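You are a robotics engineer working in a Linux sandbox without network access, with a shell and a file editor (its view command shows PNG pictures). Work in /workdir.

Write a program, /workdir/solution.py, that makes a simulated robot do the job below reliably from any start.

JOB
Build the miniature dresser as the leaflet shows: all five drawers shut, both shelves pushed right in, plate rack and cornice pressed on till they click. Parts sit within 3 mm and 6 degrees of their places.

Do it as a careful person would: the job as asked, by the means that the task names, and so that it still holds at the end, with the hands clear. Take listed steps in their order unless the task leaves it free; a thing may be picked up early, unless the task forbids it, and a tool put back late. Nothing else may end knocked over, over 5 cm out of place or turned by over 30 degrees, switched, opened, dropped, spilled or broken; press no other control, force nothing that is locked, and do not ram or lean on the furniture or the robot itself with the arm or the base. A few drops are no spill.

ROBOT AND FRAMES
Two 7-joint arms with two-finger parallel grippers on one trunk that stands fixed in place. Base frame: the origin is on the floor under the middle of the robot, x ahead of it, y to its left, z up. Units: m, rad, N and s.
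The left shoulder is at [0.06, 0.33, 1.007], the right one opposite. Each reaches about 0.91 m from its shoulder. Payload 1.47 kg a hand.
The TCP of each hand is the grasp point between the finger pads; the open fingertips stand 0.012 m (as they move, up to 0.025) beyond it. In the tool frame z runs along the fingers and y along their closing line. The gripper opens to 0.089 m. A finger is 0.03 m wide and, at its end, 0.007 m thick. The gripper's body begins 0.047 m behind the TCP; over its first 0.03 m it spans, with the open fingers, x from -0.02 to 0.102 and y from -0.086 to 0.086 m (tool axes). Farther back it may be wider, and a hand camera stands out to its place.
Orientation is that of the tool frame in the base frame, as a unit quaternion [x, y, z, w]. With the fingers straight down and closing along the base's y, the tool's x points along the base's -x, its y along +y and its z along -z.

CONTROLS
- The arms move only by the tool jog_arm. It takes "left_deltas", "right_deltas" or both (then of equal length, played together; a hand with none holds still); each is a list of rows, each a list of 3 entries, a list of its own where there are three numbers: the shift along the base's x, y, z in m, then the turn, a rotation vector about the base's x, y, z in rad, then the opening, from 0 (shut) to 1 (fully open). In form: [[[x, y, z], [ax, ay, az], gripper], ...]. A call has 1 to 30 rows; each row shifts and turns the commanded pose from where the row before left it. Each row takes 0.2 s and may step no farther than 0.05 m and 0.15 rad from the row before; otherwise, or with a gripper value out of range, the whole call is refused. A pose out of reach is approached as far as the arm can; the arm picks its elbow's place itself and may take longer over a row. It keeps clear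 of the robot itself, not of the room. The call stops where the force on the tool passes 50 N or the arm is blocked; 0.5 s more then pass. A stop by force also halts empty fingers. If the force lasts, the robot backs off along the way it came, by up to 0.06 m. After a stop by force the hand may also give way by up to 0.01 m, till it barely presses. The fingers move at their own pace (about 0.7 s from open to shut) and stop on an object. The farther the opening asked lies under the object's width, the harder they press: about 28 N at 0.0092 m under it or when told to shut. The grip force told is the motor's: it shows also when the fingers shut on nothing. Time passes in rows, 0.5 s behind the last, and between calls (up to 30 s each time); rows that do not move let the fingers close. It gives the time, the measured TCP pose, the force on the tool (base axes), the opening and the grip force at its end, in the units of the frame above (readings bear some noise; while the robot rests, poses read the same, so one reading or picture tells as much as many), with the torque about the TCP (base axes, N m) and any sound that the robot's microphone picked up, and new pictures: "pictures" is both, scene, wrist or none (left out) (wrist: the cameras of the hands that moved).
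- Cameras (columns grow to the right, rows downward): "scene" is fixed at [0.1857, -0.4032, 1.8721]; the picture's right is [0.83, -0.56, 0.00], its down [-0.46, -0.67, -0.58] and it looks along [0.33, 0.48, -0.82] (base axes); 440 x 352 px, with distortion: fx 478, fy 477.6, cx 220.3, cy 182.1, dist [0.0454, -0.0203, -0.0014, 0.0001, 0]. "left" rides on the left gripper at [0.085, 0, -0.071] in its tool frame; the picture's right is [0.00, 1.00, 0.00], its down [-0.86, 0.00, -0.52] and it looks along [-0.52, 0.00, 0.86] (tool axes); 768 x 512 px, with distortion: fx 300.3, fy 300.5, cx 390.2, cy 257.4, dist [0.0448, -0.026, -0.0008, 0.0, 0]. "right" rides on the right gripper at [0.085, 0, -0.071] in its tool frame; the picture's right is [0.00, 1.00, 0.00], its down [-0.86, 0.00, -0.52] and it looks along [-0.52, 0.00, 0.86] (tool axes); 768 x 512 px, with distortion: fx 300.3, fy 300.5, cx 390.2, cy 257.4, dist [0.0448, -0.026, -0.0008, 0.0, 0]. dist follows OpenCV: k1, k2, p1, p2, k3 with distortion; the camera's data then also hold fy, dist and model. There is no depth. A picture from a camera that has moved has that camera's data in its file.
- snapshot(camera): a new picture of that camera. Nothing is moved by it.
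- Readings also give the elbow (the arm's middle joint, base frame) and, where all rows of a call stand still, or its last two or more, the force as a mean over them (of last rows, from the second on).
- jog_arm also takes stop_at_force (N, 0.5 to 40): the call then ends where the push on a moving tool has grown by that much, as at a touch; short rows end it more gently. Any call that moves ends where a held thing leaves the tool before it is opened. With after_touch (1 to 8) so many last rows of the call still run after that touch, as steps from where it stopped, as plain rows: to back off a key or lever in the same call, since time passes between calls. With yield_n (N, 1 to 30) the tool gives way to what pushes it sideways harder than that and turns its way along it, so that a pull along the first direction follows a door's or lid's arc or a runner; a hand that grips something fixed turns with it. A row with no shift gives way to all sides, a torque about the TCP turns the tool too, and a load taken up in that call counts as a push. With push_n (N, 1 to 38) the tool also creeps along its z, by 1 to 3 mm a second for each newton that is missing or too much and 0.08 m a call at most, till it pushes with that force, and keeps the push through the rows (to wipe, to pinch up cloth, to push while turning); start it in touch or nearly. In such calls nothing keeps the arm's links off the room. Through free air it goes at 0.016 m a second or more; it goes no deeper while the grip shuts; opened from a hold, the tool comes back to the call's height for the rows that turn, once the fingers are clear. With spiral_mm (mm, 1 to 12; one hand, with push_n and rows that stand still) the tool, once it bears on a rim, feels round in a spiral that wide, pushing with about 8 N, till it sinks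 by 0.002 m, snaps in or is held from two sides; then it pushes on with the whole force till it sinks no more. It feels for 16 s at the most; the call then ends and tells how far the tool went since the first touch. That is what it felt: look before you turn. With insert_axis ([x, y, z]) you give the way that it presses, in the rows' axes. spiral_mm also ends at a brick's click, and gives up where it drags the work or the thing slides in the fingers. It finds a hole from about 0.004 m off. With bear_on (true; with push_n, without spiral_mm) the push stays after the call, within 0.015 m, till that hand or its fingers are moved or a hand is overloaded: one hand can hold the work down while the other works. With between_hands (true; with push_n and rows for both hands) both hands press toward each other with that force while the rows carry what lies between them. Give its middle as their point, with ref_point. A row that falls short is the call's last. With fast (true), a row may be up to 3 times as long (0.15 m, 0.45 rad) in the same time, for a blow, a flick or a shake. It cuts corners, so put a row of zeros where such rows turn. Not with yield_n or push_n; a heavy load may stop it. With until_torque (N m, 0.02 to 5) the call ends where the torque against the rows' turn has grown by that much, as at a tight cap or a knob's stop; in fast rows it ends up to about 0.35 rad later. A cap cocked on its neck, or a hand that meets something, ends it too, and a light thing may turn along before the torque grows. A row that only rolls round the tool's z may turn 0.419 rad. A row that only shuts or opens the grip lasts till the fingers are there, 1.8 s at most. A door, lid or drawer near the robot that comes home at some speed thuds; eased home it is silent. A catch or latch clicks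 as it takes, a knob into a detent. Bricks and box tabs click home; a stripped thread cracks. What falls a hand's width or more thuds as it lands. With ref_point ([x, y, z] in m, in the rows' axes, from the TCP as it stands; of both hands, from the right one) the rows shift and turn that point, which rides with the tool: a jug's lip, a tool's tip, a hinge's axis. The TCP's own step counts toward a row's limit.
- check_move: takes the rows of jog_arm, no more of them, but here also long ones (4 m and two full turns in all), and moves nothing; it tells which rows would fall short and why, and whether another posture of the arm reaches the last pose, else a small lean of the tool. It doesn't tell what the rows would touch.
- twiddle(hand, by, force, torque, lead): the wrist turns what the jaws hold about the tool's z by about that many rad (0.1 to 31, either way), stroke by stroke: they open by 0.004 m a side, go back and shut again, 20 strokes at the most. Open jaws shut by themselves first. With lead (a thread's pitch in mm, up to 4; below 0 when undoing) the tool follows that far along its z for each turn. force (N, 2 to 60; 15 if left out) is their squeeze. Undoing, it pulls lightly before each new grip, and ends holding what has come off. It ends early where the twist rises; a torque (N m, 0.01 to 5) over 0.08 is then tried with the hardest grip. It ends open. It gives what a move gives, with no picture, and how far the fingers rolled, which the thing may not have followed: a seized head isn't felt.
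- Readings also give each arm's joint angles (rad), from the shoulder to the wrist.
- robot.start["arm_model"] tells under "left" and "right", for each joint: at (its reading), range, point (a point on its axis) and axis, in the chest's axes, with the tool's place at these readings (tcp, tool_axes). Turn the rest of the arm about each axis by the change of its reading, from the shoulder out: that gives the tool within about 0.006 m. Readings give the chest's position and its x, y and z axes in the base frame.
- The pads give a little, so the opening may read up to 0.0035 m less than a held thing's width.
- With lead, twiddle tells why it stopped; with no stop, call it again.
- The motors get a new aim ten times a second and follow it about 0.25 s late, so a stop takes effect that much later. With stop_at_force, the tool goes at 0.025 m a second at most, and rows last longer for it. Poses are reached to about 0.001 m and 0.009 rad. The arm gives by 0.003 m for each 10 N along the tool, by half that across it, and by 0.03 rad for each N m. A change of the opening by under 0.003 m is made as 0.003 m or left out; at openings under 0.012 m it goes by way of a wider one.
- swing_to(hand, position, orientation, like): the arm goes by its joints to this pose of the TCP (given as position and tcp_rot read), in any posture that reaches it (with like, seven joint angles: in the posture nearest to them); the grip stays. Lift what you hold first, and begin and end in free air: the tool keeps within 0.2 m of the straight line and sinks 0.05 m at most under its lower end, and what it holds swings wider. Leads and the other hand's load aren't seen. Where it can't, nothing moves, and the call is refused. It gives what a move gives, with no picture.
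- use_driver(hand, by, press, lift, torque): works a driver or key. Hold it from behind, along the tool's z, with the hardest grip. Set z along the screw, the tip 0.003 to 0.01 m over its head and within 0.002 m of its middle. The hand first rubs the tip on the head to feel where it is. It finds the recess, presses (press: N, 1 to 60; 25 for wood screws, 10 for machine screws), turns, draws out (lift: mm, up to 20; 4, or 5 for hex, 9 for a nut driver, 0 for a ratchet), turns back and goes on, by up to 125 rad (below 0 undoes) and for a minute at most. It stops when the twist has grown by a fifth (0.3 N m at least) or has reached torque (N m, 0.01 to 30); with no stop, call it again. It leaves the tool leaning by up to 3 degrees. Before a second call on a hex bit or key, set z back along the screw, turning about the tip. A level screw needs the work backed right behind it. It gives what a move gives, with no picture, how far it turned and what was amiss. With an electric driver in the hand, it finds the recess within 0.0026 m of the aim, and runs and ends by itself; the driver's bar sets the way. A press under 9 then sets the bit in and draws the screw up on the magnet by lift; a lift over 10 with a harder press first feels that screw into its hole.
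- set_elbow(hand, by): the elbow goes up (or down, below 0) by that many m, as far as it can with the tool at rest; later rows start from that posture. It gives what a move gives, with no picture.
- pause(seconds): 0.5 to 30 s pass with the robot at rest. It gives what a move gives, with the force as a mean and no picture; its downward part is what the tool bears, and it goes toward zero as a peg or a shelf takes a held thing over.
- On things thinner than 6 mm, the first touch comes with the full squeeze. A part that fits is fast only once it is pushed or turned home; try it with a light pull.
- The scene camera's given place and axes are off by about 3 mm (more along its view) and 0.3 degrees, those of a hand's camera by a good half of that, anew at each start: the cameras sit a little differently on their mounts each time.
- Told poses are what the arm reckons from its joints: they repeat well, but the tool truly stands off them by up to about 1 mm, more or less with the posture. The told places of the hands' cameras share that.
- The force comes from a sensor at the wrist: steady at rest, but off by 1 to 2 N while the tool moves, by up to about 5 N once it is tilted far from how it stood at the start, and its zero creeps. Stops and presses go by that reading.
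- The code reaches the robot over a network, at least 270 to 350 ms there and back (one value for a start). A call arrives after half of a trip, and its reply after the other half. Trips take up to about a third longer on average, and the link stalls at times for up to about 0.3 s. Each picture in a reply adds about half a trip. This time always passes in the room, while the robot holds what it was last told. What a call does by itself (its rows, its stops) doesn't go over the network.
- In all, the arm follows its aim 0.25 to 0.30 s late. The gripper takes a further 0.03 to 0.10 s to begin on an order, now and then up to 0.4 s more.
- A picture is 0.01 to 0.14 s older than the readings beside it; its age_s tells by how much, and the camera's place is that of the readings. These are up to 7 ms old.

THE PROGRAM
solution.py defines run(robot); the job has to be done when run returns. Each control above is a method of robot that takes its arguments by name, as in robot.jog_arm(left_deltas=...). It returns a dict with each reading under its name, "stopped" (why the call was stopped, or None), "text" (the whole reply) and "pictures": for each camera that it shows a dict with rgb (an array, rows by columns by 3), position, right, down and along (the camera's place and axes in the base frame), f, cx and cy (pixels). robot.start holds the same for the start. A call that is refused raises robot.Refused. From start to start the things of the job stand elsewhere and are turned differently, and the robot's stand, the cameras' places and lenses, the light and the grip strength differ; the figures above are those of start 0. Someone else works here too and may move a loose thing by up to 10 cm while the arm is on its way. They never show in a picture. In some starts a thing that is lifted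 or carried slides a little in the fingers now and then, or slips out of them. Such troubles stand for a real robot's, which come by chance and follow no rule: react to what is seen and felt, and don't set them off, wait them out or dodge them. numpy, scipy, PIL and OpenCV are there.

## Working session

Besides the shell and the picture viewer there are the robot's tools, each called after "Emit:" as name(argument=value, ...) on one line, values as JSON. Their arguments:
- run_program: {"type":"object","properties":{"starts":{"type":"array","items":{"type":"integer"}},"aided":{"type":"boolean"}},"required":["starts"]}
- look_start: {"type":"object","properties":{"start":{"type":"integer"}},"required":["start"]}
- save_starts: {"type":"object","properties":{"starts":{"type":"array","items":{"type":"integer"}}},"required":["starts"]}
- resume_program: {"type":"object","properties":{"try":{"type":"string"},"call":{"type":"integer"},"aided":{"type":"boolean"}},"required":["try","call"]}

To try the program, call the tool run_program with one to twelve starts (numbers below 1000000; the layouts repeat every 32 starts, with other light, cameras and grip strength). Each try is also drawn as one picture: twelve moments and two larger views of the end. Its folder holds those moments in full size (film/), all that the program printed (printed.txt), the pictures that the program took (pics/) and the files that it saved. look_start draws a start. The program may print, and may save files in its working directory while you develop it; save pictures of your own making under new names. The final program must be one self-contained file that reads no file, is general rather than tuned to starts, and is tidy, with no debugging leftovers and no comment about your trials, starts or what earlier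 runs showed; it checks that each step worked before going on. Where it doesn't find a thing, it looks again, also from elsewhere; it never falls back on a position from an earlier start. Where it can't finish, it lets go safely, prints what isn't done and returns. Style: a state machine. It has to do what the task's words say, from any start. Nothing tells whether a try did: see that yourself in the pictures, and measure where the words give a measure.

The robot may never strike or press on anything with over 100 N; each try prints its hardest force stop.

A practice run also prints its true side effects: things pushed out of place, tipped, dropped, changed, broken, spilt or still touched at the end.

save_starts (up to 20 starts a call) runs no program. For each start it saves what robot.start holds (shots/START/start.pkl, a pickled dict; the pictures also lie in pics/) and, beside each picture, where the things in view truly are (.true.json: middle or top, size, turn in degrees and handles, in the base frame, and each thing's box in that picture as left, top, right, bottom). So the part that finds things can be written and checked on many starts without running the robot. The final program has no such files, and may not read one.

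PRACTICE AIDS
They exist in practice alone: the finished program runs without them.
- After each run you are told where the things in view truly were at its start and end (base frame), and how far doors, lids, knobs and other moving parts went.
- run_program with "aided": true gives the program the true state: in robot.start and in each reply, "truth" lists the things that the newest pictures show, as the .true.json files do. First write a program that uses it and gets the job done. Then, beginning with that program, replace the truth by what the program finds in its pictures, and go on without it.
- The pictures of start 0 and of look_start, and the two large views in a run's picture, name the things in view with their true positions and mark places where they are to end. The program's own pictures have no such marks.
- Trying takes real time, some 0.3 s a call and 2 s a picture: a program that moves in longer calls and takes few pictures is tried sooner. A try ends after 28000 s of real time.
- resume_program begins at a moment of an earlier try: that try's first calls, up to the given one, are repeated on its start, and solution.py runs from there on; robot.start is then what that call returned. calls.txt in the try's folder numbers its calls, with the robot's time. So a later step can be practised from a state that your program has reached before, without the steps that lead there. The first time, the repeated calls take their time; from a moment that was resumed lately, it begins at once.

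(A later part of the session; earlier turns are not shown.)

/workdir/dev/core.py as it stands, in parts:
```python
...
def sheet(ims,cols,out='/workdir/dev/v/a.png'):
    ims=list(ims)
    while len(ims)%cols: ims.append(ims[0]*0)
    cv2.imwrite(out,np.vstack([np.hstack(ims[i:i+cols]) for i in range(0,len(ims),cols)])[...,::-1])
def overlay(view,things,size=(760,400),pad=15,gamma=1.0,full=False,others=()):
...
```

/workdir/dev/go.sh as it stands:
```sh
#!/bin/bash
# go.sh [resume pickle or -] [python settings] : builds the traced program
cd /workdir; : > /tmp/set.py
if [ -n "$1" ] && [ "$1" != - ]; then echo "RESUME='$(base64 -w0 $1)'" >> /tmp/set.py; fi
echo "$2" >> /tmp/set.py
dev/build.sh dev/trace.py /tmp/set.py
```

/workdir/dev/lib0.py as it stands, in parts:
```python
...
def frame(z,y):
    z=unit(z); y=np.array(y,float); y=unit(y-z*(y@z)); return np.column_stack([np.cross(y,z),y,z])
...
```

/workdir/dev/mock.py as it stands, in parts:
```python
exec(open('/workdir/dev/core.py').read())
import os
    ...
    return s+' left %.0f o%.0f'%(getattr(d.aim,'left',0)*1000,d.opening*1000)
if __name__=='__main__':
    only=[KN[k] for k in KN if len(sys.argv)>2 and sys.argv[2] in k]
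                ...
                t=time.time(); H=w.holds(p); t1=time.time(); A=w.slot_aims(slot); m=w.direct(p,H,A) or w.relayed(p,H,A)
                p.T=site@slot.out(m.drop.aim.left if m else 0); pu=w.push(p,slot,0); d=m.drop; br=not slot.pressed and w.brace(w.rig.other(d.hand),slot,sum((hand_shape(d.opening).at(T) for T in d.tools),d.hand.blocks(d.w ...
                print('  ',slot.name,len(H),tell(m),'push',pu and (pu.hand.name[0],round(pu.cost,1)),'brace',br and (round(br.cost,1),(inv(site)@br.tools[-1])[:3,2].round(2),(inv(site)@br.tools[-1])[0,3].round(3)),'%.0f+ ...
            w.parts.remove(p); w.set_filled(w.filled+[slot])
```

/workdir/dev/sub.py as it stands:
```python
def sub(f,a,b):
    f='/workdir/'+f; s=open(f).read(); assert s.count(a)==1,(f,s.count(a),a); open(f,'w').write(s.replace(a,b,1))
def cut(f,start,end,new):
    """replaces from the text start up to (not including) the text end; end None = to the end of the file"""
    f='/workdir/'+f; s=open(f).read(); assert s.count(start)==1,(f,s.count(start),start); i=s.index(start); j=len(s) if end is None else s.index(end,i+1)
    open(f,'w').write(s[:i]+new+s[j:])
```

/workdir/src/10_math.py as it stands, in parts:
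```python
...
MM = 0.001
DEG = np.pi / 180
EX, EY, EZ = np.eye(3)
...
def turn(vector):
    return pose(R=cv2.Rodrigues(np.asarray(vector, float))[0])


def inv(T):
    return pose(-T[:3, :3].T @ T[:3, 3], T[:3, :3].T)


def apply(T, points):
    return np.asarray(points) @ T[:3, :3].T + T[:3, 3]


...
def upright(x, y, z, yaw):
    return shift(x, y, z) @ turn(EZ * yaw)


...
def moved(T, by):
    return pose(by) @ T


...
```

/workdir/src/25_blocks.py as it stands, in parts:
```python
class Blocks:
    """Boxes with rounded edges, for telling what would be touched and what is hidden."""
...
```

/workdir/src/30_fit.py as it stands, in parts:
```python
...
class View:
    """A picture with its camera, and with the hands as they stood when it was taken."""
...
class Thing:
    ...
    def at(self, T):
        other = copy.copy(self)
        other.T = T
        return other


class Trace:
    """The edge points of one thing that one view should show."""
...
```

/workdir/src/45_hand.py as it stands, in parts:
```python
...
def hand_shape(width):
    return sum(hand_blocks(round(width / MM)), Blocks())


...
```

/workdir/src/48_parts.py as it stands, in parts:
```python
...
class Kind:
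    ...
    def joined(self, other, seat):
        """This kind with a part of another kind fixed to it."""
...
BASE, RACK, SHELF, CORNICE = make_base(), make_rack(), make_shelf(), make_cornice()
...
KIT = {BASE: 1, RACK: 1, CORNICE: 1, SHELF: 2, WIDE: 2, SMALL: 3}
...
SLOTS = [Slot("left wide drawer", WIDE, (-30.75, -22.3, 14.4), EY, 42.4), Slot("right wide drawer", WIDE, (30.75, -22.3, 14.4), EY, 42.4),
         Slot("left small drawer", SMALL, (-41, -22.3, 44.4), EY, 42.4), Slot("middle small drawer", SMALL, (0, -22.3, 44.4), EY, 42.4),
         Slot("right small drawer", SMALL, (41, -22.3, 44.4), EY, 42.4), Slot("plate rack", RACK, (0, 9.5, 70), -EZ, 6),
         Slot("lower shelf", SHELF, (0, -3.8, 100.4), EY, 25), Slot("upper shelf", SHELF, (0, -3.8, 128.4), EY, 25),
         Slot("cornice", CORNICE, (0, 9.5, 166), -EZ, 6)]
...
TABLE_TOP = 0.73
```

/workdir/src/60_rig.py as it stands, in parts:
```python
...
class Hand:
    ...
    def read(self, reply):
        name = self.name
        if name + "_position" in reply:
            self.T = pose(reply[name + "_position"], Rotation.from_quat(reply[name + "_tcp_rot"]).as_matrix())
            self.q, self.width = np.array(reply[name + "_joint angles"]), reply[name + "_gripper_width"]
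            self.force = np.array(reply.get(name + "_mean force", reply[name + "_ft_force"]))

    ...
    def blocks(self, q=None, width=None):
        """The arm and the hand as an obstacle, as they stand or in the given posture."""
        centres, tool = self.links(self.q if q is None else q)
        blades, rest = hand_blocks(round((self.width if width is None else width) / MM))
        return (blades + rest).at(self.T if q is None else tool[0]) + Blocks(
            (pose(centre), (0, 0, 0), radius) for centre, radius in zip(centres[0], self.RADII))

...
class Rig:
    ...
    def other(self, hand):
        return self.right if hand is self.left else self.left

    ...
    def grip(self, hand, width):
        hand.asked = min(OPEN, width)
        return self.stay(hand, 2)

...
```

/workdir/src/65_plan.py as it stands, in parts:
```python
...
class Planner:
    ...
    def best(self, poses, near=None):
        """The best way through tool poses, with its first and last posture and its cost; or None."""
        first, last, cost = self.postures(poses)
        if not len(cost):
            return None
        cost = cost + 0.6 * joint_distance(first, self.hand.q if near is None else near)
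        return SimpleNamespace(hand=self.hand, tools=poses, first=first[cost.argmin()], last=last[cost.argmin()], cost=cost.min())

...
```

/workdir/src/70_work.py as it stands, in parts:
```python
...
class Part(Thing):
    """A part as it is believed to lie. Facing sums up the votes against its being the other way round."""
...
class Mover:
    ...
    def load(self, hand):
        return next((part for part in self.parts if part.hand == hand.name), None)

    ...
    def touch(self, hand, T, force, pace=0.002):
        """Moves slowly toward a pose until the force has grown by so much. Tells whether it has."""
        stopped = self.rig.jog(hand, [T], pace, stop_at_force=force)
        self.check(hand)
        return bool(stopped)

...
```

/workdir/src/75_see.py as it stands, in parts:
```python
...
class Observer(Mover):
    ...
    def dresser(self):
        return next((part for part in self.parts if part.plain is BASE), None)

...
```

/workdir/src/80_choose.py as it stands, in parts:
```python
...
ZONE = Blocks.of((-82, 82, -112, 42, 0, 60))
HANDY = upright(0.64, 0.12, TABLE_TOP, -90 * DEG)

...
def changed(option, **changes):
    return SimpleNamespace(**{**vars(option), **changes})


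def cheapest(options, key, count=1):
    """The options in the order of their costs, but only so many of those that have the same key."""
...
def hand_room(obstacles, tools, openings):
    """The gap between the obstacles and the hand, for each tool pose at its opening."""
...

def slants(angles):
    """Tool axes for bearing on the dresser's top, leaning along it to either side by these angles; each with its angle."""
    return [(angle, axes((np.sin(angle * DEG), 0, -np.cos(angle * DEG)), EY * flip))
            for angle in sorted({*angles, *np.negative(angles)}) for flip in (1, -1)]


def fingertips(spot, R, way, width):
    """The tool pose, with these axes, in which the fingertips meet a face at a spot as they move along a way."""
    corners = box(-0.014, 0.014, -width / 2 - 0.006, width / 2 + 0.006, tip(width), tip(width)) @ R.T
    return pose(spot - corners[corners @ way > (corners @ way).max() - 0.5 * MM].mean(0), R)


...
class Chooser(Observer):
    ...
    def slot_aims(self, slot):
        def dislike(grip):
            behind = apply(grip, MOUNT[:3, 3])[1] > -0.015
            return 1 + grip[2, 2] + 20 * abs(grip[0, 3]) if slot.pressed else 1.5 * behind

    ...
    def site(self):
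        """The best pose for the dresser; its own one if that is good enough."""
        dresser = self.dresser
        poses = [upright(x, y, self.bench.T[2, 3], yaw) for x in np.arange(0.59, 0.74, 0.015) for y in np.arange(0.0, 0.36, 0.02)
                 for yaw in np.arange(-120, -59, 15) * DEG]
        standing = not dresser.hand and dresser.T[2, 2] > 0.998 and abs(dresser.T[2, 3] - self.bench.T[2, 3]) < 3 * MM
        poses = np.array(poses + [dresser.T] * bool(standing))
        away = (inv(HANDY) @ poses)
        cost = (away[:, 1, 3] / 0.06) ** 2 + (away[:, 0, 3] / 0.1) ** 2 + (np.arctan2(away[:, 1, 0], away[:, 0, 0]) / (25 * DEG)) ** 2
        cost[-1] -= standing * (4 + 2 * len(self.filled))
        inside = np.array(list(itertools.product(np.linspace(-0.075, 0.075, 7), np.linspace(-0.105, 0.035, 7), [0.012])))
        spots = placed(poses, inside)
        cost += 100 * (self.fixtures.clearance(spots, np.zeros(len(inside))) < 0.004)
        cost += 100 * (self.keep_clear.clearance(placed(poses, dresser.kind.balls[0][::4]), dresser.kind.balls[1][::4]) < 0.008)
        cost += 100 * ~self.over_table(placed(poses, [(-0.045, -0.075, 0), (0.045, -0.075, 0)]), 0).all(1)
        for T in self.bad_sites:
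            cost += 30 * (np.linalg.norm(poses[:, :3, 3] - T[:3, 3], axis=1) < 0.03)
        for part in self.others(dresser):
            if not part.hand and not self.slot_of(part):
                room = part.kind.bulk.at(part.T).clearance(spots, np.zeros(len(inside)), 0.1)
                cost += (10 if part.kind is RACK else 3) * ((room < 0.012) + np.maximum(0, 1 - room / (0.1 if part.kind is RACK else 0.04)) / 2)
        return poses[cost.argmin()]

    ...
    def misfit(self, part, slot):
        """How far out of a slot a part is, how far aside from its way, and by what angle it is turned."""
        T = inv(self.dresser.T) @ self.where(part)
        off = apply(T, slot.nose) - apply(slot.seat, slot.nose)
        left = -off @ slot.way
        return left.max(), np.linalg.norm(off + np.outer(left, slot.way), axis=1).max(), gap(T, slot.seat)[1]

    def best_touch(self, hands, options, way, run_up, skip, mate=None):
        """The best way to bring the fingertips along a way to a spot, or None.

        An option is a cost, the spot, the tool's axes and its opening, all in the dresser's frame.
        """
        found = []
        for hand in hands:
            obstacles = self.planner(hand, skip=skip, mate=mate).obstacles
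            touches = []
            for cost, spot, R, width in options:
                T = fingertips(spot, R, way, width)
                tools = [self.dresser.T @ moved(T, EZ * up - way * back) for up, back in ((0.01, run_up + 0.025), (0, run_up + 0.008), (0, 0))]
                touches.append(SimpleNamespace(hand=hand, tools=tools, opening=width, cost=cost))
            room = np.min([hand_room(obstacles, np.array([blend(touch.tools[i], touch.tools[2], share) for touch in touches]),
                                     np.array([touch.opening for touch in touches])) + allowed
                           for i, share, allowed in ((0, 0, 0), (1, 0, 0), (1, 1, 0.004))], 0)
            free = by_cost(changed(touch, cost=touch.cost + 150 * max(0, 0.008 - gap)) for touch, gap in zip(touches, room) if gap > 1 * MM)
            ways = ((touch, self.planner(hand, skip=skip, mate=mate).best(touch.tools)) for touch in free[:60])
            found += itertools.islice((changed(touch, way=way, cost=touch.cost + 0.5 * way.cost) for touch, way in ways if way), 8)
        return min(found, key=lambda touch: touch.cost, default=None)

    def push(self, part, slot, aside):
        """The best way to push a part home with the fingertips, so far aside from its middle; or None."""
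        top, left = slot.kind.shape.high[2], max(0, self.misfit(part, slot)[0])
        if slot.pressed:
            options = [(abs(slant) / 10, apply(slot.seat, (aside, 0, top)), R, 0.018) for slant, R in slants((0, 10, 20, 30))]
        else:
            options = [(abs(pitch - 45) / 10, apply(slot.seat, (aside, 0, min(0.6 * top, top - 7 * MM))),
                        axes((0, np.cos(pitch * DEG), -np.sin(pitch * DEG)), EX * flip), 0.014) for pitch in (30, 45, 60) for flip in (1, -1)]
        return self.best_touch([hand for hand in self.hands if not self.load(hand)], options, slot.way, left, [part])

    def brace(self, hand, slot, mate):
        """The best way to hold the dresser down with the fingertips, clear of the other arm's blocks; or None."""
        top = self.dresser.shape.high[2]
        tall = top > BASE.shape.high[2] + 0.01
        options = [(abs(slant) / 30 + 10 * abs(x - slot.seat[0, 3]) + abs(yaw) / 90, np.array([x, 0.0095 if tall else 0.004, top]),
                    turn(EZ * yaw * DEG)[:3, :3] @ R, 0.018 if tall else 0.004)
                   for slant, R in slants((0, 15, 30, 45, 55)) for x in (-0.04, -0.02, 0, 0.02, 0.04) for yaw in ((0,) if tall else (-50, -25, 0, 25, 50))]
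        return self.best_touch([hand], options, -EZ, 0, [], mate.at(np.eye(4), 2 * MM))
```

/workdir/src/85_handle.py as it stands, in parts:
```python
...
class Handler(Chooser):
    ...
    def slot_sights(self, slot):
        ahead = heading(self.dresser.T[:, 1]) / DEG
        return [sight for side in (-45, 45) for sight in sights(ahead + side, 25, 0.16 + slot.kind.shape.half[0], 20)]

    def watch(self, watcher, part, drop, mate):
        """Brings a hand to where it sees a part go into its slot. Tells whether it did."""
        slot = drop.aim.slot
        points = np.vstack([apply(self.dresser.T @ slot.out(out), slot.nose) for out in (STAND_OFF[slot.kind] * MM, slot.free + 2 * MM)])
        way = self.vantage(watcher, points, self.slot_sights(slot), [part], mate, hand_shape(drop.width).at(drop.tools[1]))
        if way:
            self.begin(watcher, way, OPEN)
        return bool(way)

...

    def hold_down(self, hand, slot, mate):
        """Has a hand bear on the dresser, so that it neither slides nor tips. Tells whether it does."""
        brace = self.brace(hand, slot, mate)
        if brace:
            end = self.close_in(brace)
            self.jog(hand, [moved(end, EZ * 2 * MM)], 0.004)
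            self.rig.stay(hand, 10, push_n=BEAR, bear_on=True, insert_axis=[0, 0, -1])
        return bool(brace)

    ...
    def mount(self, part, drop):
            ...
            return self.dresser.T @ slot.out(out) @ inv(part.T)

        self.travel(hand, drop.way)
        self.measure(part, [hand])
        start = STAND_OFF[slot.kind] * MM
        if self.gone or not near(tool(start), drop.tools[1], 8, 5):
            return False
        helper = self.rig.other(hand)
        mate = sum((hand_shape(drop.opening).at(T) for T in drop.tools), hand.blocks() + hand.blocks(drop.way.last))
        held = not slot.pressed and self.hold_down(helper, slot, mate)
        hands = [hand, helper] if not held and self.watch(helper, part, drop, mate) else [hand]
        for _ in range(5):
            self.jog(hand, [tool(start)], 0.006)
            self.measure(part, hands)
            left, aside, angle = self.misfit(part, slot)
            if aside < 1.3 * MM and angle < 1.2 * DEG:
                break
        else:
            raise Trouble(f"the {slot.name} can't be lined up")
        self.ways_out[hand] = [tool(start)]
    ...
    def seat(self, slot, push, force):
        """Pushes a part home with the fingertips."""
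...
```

```bash
cd /workdir; cat > /tmp/e.py <<'E'
exec(open('/workdir/dev/sub.py').read())
f='/workdir/src/80_choose.py'
sub(f,"HANDY = upright(0.64, 0.12, TABLE_TOP, -90 * DEG)","# Where the left hand easily gets at the dresser's front and the right hand at its side.\nHANDY = upright(0.61, 0.07, TABLE_TOP, -125 * DEG)")
sub(f,"np.arange(0.59, 0.74, 0.015) for y in np.arange(0.0, 0.36, 0.02)\n                 for yaw in np.arange(-120, -59, 15) * DEG]","np.arange(0.56, 0.7, 0.015) for y in np.arange(0.0, 0.3, 0.02)\n                 for yaw in np.arange(-145, -104, 10) * DEG]")
sub(f,"""        away = (inv(HANDY) @ poses)
        cost = (away[:, 1, 3] / 0.06) ** 2 + (away[:, 0, 3] / 0.1) ** 2 + (np.arctan2(away[:, 1, 0], away[:, 0, 0]) / (25 * DEG)) ** 2
""","""        away = inv(HANDY) @ poses
        cost = (np.hypot(away[:, 0, 3], away[:, 1, 3]) / 0.045) ** 2 + (np.arctan2(away[:, 1, 0], away[:, 0, 0]) / (12 * DEG)) ** 2
""")
sub(f,"(4 + 2 * len(self.filled))","(2 + 3 * len(self.filled))")
cut(f,"def slants(angles):","def fingertips","""def leaning(azimuth, slant, roll):
    \"\"\"The axes of a tool that points down, leaning toward an azimuth, rolled from closing level (degrees).\"\"\"
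    return (turn(EZ * azimuth * DEG) @ turn(EY * (180 - slant) * DEG) @ turn(EZ * roll * DEG))[:3, :3]


""")
cut(f,"    def best_touch(","\0","""    def best_touch(self, hands, options, way, run_up, skip, mate=None):
        \"\"\"The best way to bring the fingertips along a way to a spot, or None.

        An option is a cost, the spot, the tool's axes and its opening, all in the dresser's frame.
        \"\"\"
        offsets = [EZ * up - way * back for up, back in ((0.01, run_up + 0.025), (0, run_up + 0.008), (0, 0))]
        touches = [SimpleNamespace(tools=[self.dresser.T @ moved(T, by) for by in offsets], opening=width, cost=cost, slant=R.tobytes())
                   for cost, spot, R, width in options for T in [fingertips(spot, R, way, width)]]
        tools, openings = np.array([touch.tools for touch in touches]), np.array([touch.opening for touch in touches])
        found = []
        for hand in hands:
            planner = self.planner(hand, skip=skip, mate=mate)
            room = np.min([hand_room(planner.obstacles, tools[:, i], openings) + allowed for i, allowed in enumerate((0, 0, 0.004))], 0)
            free = (changed(touch, cost=touch.cost + 150 * max(0, 0.008 - gap)) for touch, gap in zip(touches, room) if gap > 1 * MM)
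            ways = ((touch, planner.best(touch.tools)) for touch in cheapest(free, lambda touch: touch.slant, 2))
            found += itertools.islice((changed(touch, hand=hand, way=way, cost=touch.cost + 0.5 * way.cost) for touch, way in ways if way), 10)
        return min(found, key=lambda touch: touch.cost, default=None)

    def push(self, part, slot, aside):
        \"\"\"The best way to push a part home with the fingertips, so far aside from its middle; or None.\"\"\"
        top, left = slot.kind.shape.high[2], max(0, self.misfit(part, slot)[0])
        if slot.pressed:
            options = [(slant / 10, apply(slot.seat, (aside, 0, top)), leaning(azimuth, slant, roll), 0.018)
                       for azimuth in (0, 180) for slant in (0, 10, 20, 30, 40) for roll in (0, 180)]
        else:
            options = [(abs(slant - 45) / 10, apply(slot.seat, (aside, 0, min(0.6 * top, top - 7 * MM))), leaning(90, slant, roll), 0.014)
                       for slant in (30, 45, 60) for roll in (0, 180)]
        return self.best_touch([hand for hand in self.hands if not self.load(hand)], options, slot.way, left, [part])

    def taken_by(self, drop):
        \"\"\"The room that an arm takes along a drop.\"\"\"
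        return sum((hand_shape(drop.opening).at(T) for T in drop.tools), drop.hand.blocks(drop.way.first) + drop.hand.blocks(drop.way.last))

    def brace(self, drop):
        \"\"\"The best way for the other hand to hold the dresser down during a drop; or None.

        On the base the shut fingers bear anywhere; on the open top of the rack, one on the rail and one on the panel.
        \"\"\"
        top, middle = self.dresser.shape.high[2], drop.aim.slot.seat[0, 3]
        if top > BASE.shape.high[2] + 0.01:
            y, width, turns = 0.0095, 0.018, list(itertools.product((0, 180), (0, 15, 30, 45, 60), (0, 180)))
        else:
            y, width, turns = 0.008, 0.004, list(itertools.product(range(-30, 211, 30), (20, 35, 50, 62), (0, 90, 180, 270)))
        options = [(slant / 40 + 20 * abs(x - middle), np.array([x, y, top]), leaning(azimuth, slant, roll), width)
                   for azimuth, slant, roll in turns for x in (-0.04, -0.02, 0, 0.02, 0.04)]
        return self.best_touch([self.rig.other(drop.hand)], options, -EZ, 0, [], self.taken_by(drop).at(np.eye(4), 3 * MM))
""")
sub(f,"1 + grip[2, 2] + 20 * abs(grip[0, 3]) if slot.pressed else 1.5 * behind","1 + grip[2, 2] + 20 * abs(grip[0, 3]) if slot.pressed else 1.5 * behind + 3 * max(0, 0.4 - grip[1, 2])")
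f='/workdir/dev/mock.py'
sub(f,"w.brace(w.rig.other(d.hand),slot,sum((hand_shape(d.opening).at(T) for T in d.tools),d.hand.blocks(d.way.first)+d.hand.blocks(d.way.last)))","w.brace(d)")
E
cat dev/sub.py; cp -r src /tmp/src_bak; python3 /tmp/e.py; tail -5 src/80_choose.py; (OMP_NUM_THREADS=1 python3 dev/mock.py "[0]" > /tmp/m0.txt & OMP_NUM_THREADS=1 python3 dev/mock.py "[21]" > /tmp/m1.txt; wait); cat /tmp/m0.txt /tmp/m1.txt
```

```text
def sub(f,a,b):
    f='/workdir/'+f; s=open(f).read(); assert s.count(a)==1,(f,s.count(a),a); open(f,'w').write(s.replace(a,b,1))
def cut(f,start,end,new):
    """replaces from the text start up to (not including) the text end; end None = to the end of the file"""
    f='/workdir/'+f; s=open(f).read(); assert s.count(start)==1,(f,s.count(start),start); i=s.index(start); j=len(s) if end is None else s.index(end,i+1)
    open(f,'w').write(s[:i]+new+s[j:])
        tall = top > BASE.shape.high[2] + 0.01
        options = [(abs(slant) / 30 + 10 * abs(x - slot.seat[0, 3]) + abs(yaw) / 90, np.array([x, 0.0095 if tall else 0.004, top]),
                    turn(EZ * yaw * DEG)[:3, :3] @ R, 0.018 if tall else 0.004)
                   for slant, R in slants((0, 15, 30, 45, 55)) for x in (-0.04, -0.02, 0, 0.02, 0.04) for yaw in ((0,) if tall else (-50, -25, 0, 25, 50))]
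        return self.best_touch([hand], options, -EZ, 0, [], mate.at(np.eye(4), 2 * MM))
0 10 site [0.665 0.14 ] -75 []
   base l c1.3 pick[1.0, 51.0, 4.97, 3.14] g[-3.0, 0.0, 79.0] o67 left 0 o67 9s
   left wide drawer 453 l c6.4 pick[0.0, 58.0, 4.71, 3.14] g[0.0, -7.0, 25.0] o74 left 21 o68 push ('r', np.float64(1.5)) brace None 5+2s
   right wide drawer 454 l c5.0 pick[0.0, 58.0, 4.97, 3.14] g[0.0, -4.0, 33.0] o74 left 21 o74 push ('r', np.float64(1.4)) brace None 2+2s
   left small drawer 170 l c5.6 pick[0.0, 37.0, 4.71, 3.14] g[0.0, -2.0, 30.0] o53 left 21 o47 push ('r', np.float64(1.3)) brace (np.float64(4.2), array([-0.74,  0.35, -0.57]), np.float64(0.05)) 3+2s
   middle small drawer 126 l c7.7 pick[0.0, 37.0, 4.71, 0.0] g[0.0, -2.0, 30.0] o53 left 21 o53 push ('r', np.float64(1.3)) brace None 1+2s
   right small drawer 118 l c5.5 pick[0.0, 37.0, 4.71, 3.14] g[0.0, -2.0, 30.0] o53 left 21 o53 push ('r', np.float64(1.3)) brace None 1+2s
   plate rack 1902 l c4.0 pick[1.0, 28.0, 5.76, 3.14] g[3.0, 0.0, 106.0] o44 left 0 o44 push ('l', np.float64(0.9)) brace False 10+4s
   lower shelf 135 r c2.3 pick[1.0, 24.0, 4.71, 3.14] g[-11.0, 12.0, 21.0] o40 -> l [2.0, 11.0, 1.57, 0.0] g[31.0, -18.0, 6.0] at [ 0.58 -0.15  0.88] c8.9 left 0 o27 push ('r', np.float64(0.6)) brace None 3+8s
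   upper shelf 217 r c3.2 pick[1.0, 24.0, 4.71, 0.0] g[-11.0, 12.0, 21.0] o40 -> l [2.0, 11.0, 1.57, 3.14] g[31.0, -18.0, 6.0] at [ 0.58 -0.15  0.88] c8.5 left 6 o21 push ('r', np.float64(0.6)) brace None 2+13s
   cornice 1086 l c1.6 pick[1.0, 34.0, 4.71, 0.0] g[0.0, -3.0, 31.0] o50 left 0 o50 push ('l', np.float64(0.9)) brace False 3+2s
21 10 site [0.635 0.16 ] -90 ['cornice']
   aside cornice l c3.7 pick[1.0, 34.0, 4.71, 3.14] g[0.0, -3.0, 28.0] o50 left 0 o50 5s
   base l c1.2 pick[1.0, 51.0, 4.97, 3.14] g[-3.0, 0.0, 79.0] o67 left 0 o67 6s
   left wide drawer 505 l c5.2 pick[0.0, 58.0, 4.97, 3.14] g[0.0, -4.0, 33.0] o74 left 21 o74 push ('r', np.float64(1.2)) brace (np.float64(2.7), array([-0.5 ,  0.  , -0.87]), np.float64(0.04)) 3+2s
   right wide drawer 386 l c5.1 pick[0.0, 58.0, 4.97, 3.14] g[0.0, -4.0, 33.0] o74 left 21 o74 push ('r', np.float64(1.1)) brace (np.float64(4.1), array([-0.64, -0.3 , -0.71]), np.float64(0.046)) 1+2s
   left small drawer 100 l c7.4 pick[0.0, 37.0, 4.71, 3.14] g[0.0, -2.0, 30.0] o53 left 21 o47 push ('r', np.float64(1.1)) brace (np.float64(3.3), array([-0.71,  0.  , -0.71]), np.float64(0.047)) 3+1s
   middle small drawer 123 l c7.3 pick[0.0, 37.0, 4.97, 3.14] g[0.0, -4.0, 30.0] o53 left 21 o53 push ('r', np.float64(1.1)) brace (np.float64(3.3), array([-0.71,  0.  , -0.71]), np.float64(0.047)) 1+2s
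   right small drawer 86 l c7.1 pick[0.0, 37.0, 4.71, 3.14] g[0.0, -2.0, 30.0] o53 left 21 o47 push ('r', np.float64(1.2)) brace None 1+2s
   plate rack 321 l c9.8 pick[1.0, 3.0, 4.19, 0.0, 0.61] g[36.0, 12.0, 110.0] o23 left 0 o13 push ('l', np.float64(0.7)) brace False 9+1s
   lower shelf 103 r c2.9 pick[1.0, 24.0, 4.71, 0.0] g[11.0, 12.0, 21.0] o34 -> l [2.0, 11.0, 1.57, 0.0] g[-31.0, -18.0, 6.0] at [ 0.68 -0.07  0.86] c8.0 left 0 o27 push ('r', np.float64(0.4)) brace (np.float64(2.6), array([-0.5 ,  0.  , -0.87]), np.float64(0.02)) 3+8s
   upper shelf 104 r c4.6 pick[1.0, 24.0, 4.45, 3.14] g[17.0, 12.0, 23.0] o40 -> l [2.0, 11.0, 1.57, 3.14] g[-31.0, -18.0, 6.0] at [ 0.62 -0.17  0.87] c8.4 left 6 o21 push ('r', np.float64(0.4)) brace (np.float64(2.6), array([-0.5 ,  0.  , -0.87]), np.float64(0.02)) 1+9s
   cornice 448 l c1.3 pick[1.0, 34.0, 4.71, 3.14] g[0.0, -3.0, 31.0] o50 left 0 o50 push ('l', np.float64(0.7)) brace False 2+1sTraceback (most recent call last):
  File "/tmp/e.py", line 3, in <module>
    sub(f,"HANDY = upright(0.64, 0.12, TABLE_TOP, -90 * DEG)","# Where the left hand easily gets at the dresser's front and the right hand at its side.\nHANDY = upright(0.61, 0.07, TABLE_TOP, -125 * DEG)")
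    ~~~^^^^^^^^^^^^^^^^^^^^^^^^^^^^^^^^^^^^^^^^^^^^^^^^^^^^^^^^^^^^^^^^^^^^^^^^^^^^^^^^^^^^^^^^^^^^^^^^^^^^^^^^^^^^^^^^^^^^^^^^^^^^^^^^^^^^^^^^^^^^^^^^^^^^^^^^^^^^^^^^^^^^^^^^^^^^^^^^^^^^^^^^^^^^^^^^^^^^^^
  File "<string>", line 2, in sub
FileNotFoundError: [Errno 2] No such file or directory: '/workdir//workdir/src/80_choose.py'
```

```bash
cd /workdir; sed -i "s#f='/workdir/src#f='src#; s#f='/workdir/dev/mock#f='dev/mock#; s#\"\\\\0\"#None#" /tmp/e.py; python3 /tmp/e.py; sed -i "s/round(pu.cost,1)/round(float(pu.cost),1)/; s/round(br.cost,1)/round(float(br.cost),1)/; s/(inv(site)@br.tools\[-1\])\[:3,2\].round(2),(inv(site)@br.tools\[-1\])\[0,3\].round(3)/(inv(site)@br.tools[-1])[:3,2].round(1).tolist(),round((inv(site)@br.tools[-1])[0,3]*1000)/" dev/mock.py;  (OMP_NUM_THREADS=1 python3 dev/mock.py "[0,14]" > /tmp/m0.txt & OMP_NUM_THREADS=1 python3 dev/mock.py "[21,19]" > /tmp/m1.txt; wait); cat /tmp/m0.txt /tmp/m1.txt
```

```text
0 10 site [0.665 0.12 ] -135 []
   base l c1.3 pick[1.0, 51.0, 4.71, 0.0] g[0.0, 0.0, 83.0] o67 left 0 o67 7s
   left wide drawer 535 l c7.2 pick[0.0, 58.0, 4.97, 0.0] g[0.0, -4.0, 33.0] o74 left 21 o74 push ('l', 1.4) brace (3.0, [-0.3, -0.2, -0.9], 41) 4+2s
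   right wide drawer 454 l c5.6 pick[0.0, 58.0, 4.97, 3.14] g[0.0, -4.0, 33.0] o74 left 21 o74 push ('l', 1.4) brace (2.2, [-0.5, -0.3, -0.8], 46) 2+2s
   left small drawer 165 l c7.0 pick[0.0, 37.0, 4.71, 3.14] g[0.0, -2.0, 30.0] o53 left 21 o47 push ('l', 1.4) brace (3.2, [-0.8, -0.4, -0.5], -25) 3+2s
   middle small drawer 125 l c8.9 pick[0.0, 37.0, 4.71, 0.0] g[0.0, -2.0, 30.0] o53 left 21 o47 push ('l', 1.4) brace (3.2, [-0.7, -0.4, -0.6], 51) 1+2s
   right small drawer 118 l c6.8 pick[0.0, 37.0, 4.71, 3.14] g[0.0, -2.0, 30.0] o53 left 21 o53 push ('l', 1.3) brace (3.1, [-0.8, -0.4, -0.5], 55) 1+2s
   plate rack 1784 r c2.5 pick[1.0, 28.0, 3.93, 0.0] g[-1.0, 0.0, 103.0] o44 left 0 o44 push ('l', 0.9) brace False 13+5s
   lower shelf 133 r c2.4 pick[1.0, 24.0, 4.71, 3.14] g[-11.0, 12.0, 21.0] o40 -> l [2.0, 11.0, 1.57, 0.0] g[31.0, -18.0, 6.0] at [ 0.58 -0.15  0.88] c8.6 left 0 o27 push ('l', 0.7) brace (1.9, [-0.5, 0.0, -0.9], 0) 4+8s
   upper shelf 153 r c3.3 pick[1.0, 24.0, 4.71, 0.0] g[-11.0, 12.0, 21.0] o40 -> l [2.0, 11.0, 1.57, 3.14] g[31.0, -18.0, 6.0] at [ 0.58 -0.05  0.88] c8.2 left 6 o21 push ('l', 0.6) brace (1.9, [-0.5, 0.0, -0.9], 0) 1+8s
   cornice 1086 l c1.7 pick[1.0, 34.0, 4.71, 0.0] g[0.0, -3.0, 31.0] o50 left 0 o50 push ('l', 1.0) brace False 3+2s
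14 10 site [0.62 0.08] -125 ['cornice']
   aside cornice NONE 2s
   base l c1.1 pick[1.0, 51.0, 4.45, 3.14] g[3.0, 0.0, 79.0] o67 left 0 o67 5s
   left wide drawer 469 l c5.8 pick[0.0, 58.0, 4.97, 3.14] g[0.0, -4.0, 33.0] o74 left 21 o74 push ('l', 1.3) brace (2.2, [-0.5, -0.3, -0.8], -14) 2+2s
   right wide drawer 486 l c5.5 pick[0.0, 58.0, 4.97, 3.14] g[0.0, -4.0, 33.0] o74 left 21 o74 push None brace (2.1, [-0.5, -0.3, -0.8], 46) 2+2s
   left small drawer 131 l c7.7 pick[0.0, 37.0, 4.97, 3.14] g[0.0, -4.0, 30.0] o53 left 21 o53 push ('l', 1.3) brace (2.4, [-0.5, -0.3, -0.8], -14) 1+2s
   middle small drawer 140 l c7.1 pick[0.0, 37.0, 4.71, 3.14] g[0.0, -2.0, 30.0] o53 left 21 o47 push ('r', 1.3) brace (3.0, [-0.8, -0.4, -0.5], 15) 1+2s
   right small drawer 167 l c6.9 pick[0.0, 37.0, 4.71, 3.14] g[0.0, -2.0, 30.0] o53 left 21 o53 push ('r', 1.2) brace (3.1, [-0.8, -0.4, -0.5], 55) 1+2s
   plate rack 210 l c4.8 pick[0.0, 6.0, 5.24, 0.0] g[-61.0, -23.0, 40.0] o22 left 0 o22 push ('l', 0.6) brace False 7+1s
   lower shelf 103 r c2.5 pick[1.0, 24.0, 4.71, 3.14] g[-11.0, 12.0, 21.0] o40 -> l [2.0, 11.0, 1.57, 0.0] g[31.0, -18.0, 6.0] at [ 0.63 -0.16  0.88] c10.2 left 0 o27 push ('l', 0.7) brace (1.6, [-0.3, 0.0, -1.0], -7) 1+7s
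   upper shelf 101 r c4.9 pick[1.0, 24.0, 4.71, 3.14] g[-11.0, 12.0, 21.0] o40 -> l [2.0, 11.0, 1.83, 3.14] g[37.0, -18.0, 6.0] at [ 0.64 -0.06  0.87] c9.0 left 6 o21 push ('l', 0.7) brace (1.6, [-0.3, 0.0, -1.0], -7) 1+8s
   cornice 76 l c3.8 pick[1.0, 34.0, 4.45, 3.14] g[50.0, -3.0, 30.0] o50 left 0 o50 push ('l', 0.6) brace False 1+1s
21 10 site [0.62 0.1 ] -125 ['cornice']
   aside cornice l c4.5 pick[1.0, 34.0, 4.45, 0.0] g[16.0, -3.0, 27.0] o50 left 0 o50 4s
   base l c1.2 pick[1.0, 51.0, 4.71, 3.14] g[0.0, 0.0, 83.0] o67 left 0 o67 6s
   left wide drawer 557 l c5.7 pick[0.0, 58.0, 4.97, 3.14] g[0.0, -4.0, 33.0] o74 left 21 o74 push ('l', 1.4) brace (2.1, [-0.5, -0.3, -0.8], -34) 4+3s
   right wide drawer 386 l c5.6 pick[0.0, 58.0, 4.97, 3.14] g[0.0, -4.0, 33.0] o74 left 21 o74 push ('r', 1.1) brace (2.0, [-0.5, -0.3, -0.8], 46) 2+2s
   left small drawer 44 l c11.3 pick[0.0, 37.0, 4.45, 0.0] g[0.0, 43.0, 30.0] o43 -> r [0.0, 37.0, 5.5, 3.14] g[0.0, -14.0, 11.0] at [0.63 0.27 0.89] c9.1 left 21 o53 push ('l', 1.4) brace (1.9, [-0.3, 0.0, -0.9], -39) 3+4s
   middle small drawer 125 l c7.8 pick[0.0, 37.0, 4.97, 3.14] g[0.0, -4.0, 30.0] o53 left 21 o53 push ('r', 1.3) brace (2.2, [-0.5, -0.3, -0.8], 26) 1+2s
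   right small drawer 86 l c8.3 pick[0.0, 37.0, 4.71, 3.14] g[0.0, -2.0, 30.0] o53 left 21 o47 push ('r', 1.1) brace (2.9, [-0.8, -0.4, -0.5], 55) 1+2s
   plate rack 322 l c7.5 pick[1.0, 3.0, 3.93, 0.0, 0.79] g[-1.0, 12.0, 108.0] o29 left 0 o9 push ('l', 0.7) brace False 9+1s
   lower shelf 78 r c3.3 pick[1.0, 24.0, 4.71, 3.14] g[11.0, 12.0, 21.0] o34 -> l [2.0, 11.0, 1.57, 3.14] g[-31.0, -18.0, 6.0] at [0.61 0.24 0.86] c9.5 left 0 o27 push ('r', 0.6) brace (1.6, [-0.3, 0.0, -1.0], -7) 3+8s
   upper shelf 102 r c4.7 pick[1.0, 24.0, 4.45, 3.14] g[17.0, 12.0, 23.0] o40 -> l [2.0, 11.0, 1.57, 3.14] g[-31.0, -18.0, 6.0] at [0.61 0.23 0.86] c9.7 left 6 o21 push ('l', 0.8) brace (1.6, [-0.3, 0.0, -1.0], -7) 1+9s
   cornice 132 l c4.3 pick[1.0, 34.0, 4.45, 3.14] g[-17.0, -3.0, 30.0] o50 left 0 o50 push ('l', 0.7) brace False 1+1s
19 10 site [0.575 0.08 ] -115 ['small drawer', 'wide drawer']
   aside small drawer l c3.1 pick[0.0, 37.0, 4.71, 3.14] g[0.0, 25.0, 30.0] o53 left 0 o53 2s
   aside wide drawer l c3.6 pick[0.0, 58.0, 4.71, 0.0] g[0.0, 20.0, 30.0] o74 left 0 o74 4s
   base l c0.9 pick[1.0, 51.0, 4.97, 0.0] g[-3.0, 0.0, 79.0] o67 left 0 o67 7s
   left wide drawer 319 l c5.4 pick[0.0, 58.0, 4.97, 3.14] g[0.0, -4.0, 33.0] o74 left 21 o74 push ('l', 1.2) brace (2.2, [-0.5, -0.3, -0.8], -34) 2+2s
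   right wide drawer 657 l c5.4 pick[0.0, 58.0, 4.97, 3.14] g[0.0, -4.0, 33.0] o74 left 21 o74 push ('r', 1.2) brace (2.1, [-0.5, -0.3, -0.8], 46) 2+2s
   left small drawer 205 l c6.6 pick[0.0, 37.0, 4.71, 3.14] g[0.0, -2.0, 30.0] o53 left 21 o53 push ('r', 1.3) brace (3.1, [-0.8, -0.4, -0.5], -25) 1+2s
   middle small drawer 191 l c6.7 pick[0.0, 37.0, 4.71, 3.14] g[0.0, -2.0, 30.0] o53 left 21 o47 push ('l', 1.2) brace (3.1, [-0.8, -0.4, -0.5], 15) 1+2s
   right small drawer 124 l c6.8 pick[0.0, 37.0, 4.71, 3.14] g[0.0, -2.0, 30.0] o53 left 21 o47 push ('r', 1.2) brace (3.1, [-0.8, -0.4, -0.5], 55) 1+2s
   plate rack 638 l c8.2 pick[1.0, 3.0, 3.67, 0.0, 0.96] g[6.0, 12.0, 107.0] o40 left 0 o9 push ('l', 0.4) brace False 5+0s
   lower shelf 159 r c2.8 pick[1.0, 24.0, 4.71, 3.14] g[-11.0, 12.0, 21.0] o34 -> l [2.0, 11.0, 1.57, 3.14] g[31.0, -18.0, 6.0] at [ 0.58 -0.15  0.88] c8.8 left 0 o27 push ('r', 0.6) brace (1.5, [-0.3, 0.0, -1.0], -7) 2+8s
   upper shelf 161 r c3.5 pick[1.0, 24.0, 4.71, 3.14] g[-11.0, 12.0, 21.0] o40 -> l [2.0, 11.0, 1.57, 0.0] g[31.0, -18.0, 6.0] at [ 0.58 -0.15  0.88] c8.8 left 6 o21 push ('l', 0.6) brace (1.5, [-0.3, 0.0, -1.0], -7) 1+8s
   cornice 868 r c2.0 pick[1.0, 34.0, 4.45, 3.14] g[-5.0, -3.0, 30.0] o50 left 0 o50 push ('l', 0.4) brace False 2+2s
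```

```bash
cd /workdir; cat > /tmp/e.py <<'E'
exec(open('/workdir/dev/sub.py').read())
f='src/85_handle.py'
sub(f,"""    def watch(self, watcher, part, drop, mate):""","""    def watch(self, watcher, part, drop):""")
sub(f,"self.slot_sights(slot), [part], mate, hand_shape","self.slot_sights(slot), [part], self.taken_by(drop), hand_shape")
sub(f,"def hold_down(self, hand, slot, mate):","def hold_down(self, hand, drop):")
sub(f,"brace = self.brace(hand, slot, mate)","brace = self.brace(drop)")
sub(f,"""        mate = sum((hand_shape(drop.opening).at(T) for T in drop.tools), hand.blocks() + hand.blocks(drop.way.last))
        held = not slot.pressed and self.hold_down(helper, slot, mate)
        hands = [hand, helper] if not held and self.watch(helper, part, drop, mate) else [hand]
""","""        drop.way = self.planner(hand, skip=[part]).best(drop.tools, hand.q) or drop.way
        held = not slot.pressed and self.hold_down(helper, drop)
        hands = [hand, helper] if not held and self.watch(helper, part, drop) else [hand]
""")
E
python3 /tmp/e.py
cat > dev/vw.py <<'E'
# vw.py RUN n1 n2 ... [-f full] [-n no overlay] [-k kind substring] : sheet of traced views with the believed parts drawn in
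exec(open('/workdir/dev/core.py').read())
KINDS={k.name:k for k in KIT}
def load_view(run,n):
    d=pickle.load(open(glob.glob(f'/workdir/runs/{int(run):03d}_*')[0]+f'/v{int(n):03d}.pkl','rb'))
    pic=dict(d['pic']); pic['rgb']=cv2.imdecode(pic['jpg'],1)
    v=View(pic,d['camera'],d['tools'],Blocks(d['screens'])); v.table=d['table']; v.n=int(n)
    st=d['state']; parts=[]
    for nm,T,hand,pi,fa,tw in st['parts']:
        p=Part(KINDS[nm],T); p.hand,p.pinched,p.facing,p.twin=hand,pi,fa,tw
        if p.kind is BASE:
            p.kind=functools.reduce(lambda k,i:k.joined(SLOTS[i].kind,SLOTS[i].seat),st['filled'],BASE); p.shape=p.kind.shape
        parts.append(p)
    return v,parts,st
if __name__=='__main__':
    a=sys.argv[1:]; full='-f' in a; raw='-n' in a; kind=a[a.index('-k')+1].split(',') if '-k' in a else None
    ns=[x for x in a[1:] if x.isdigit()]; ims=[]
    size=(760,480) if len(ns)<=4 else (506,330)
    for n in ns:
        v,parts,st=load_view(a[0],n)
        sel=[p for p in parts if not kind or any(k in p.kind.name or k==p.hand for k in kind)]
        sel=[p for p in sel if len(Trace(p,v,[],50).uv)]
        if raw or not sel:
            im=cv2.resize(np.clip(v.image,0,255).astype(np.uint8),size)[::-1,::-1].copy()
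        else: im=overlay(v,sel,size,full=full,others=[p for p in parts if p not in sel],gamma=0.8)
        cv2.putText(im,n,(5,20),0,0.7,(255,255,0),2); ims.append(im)
    sheet(ims,1 if len(ns)==1 else 2 if len(ns)<=4 else 3)
E
dev/go.sh - "MAX_STEPS=120"
```

```text
2563 solution.py
```

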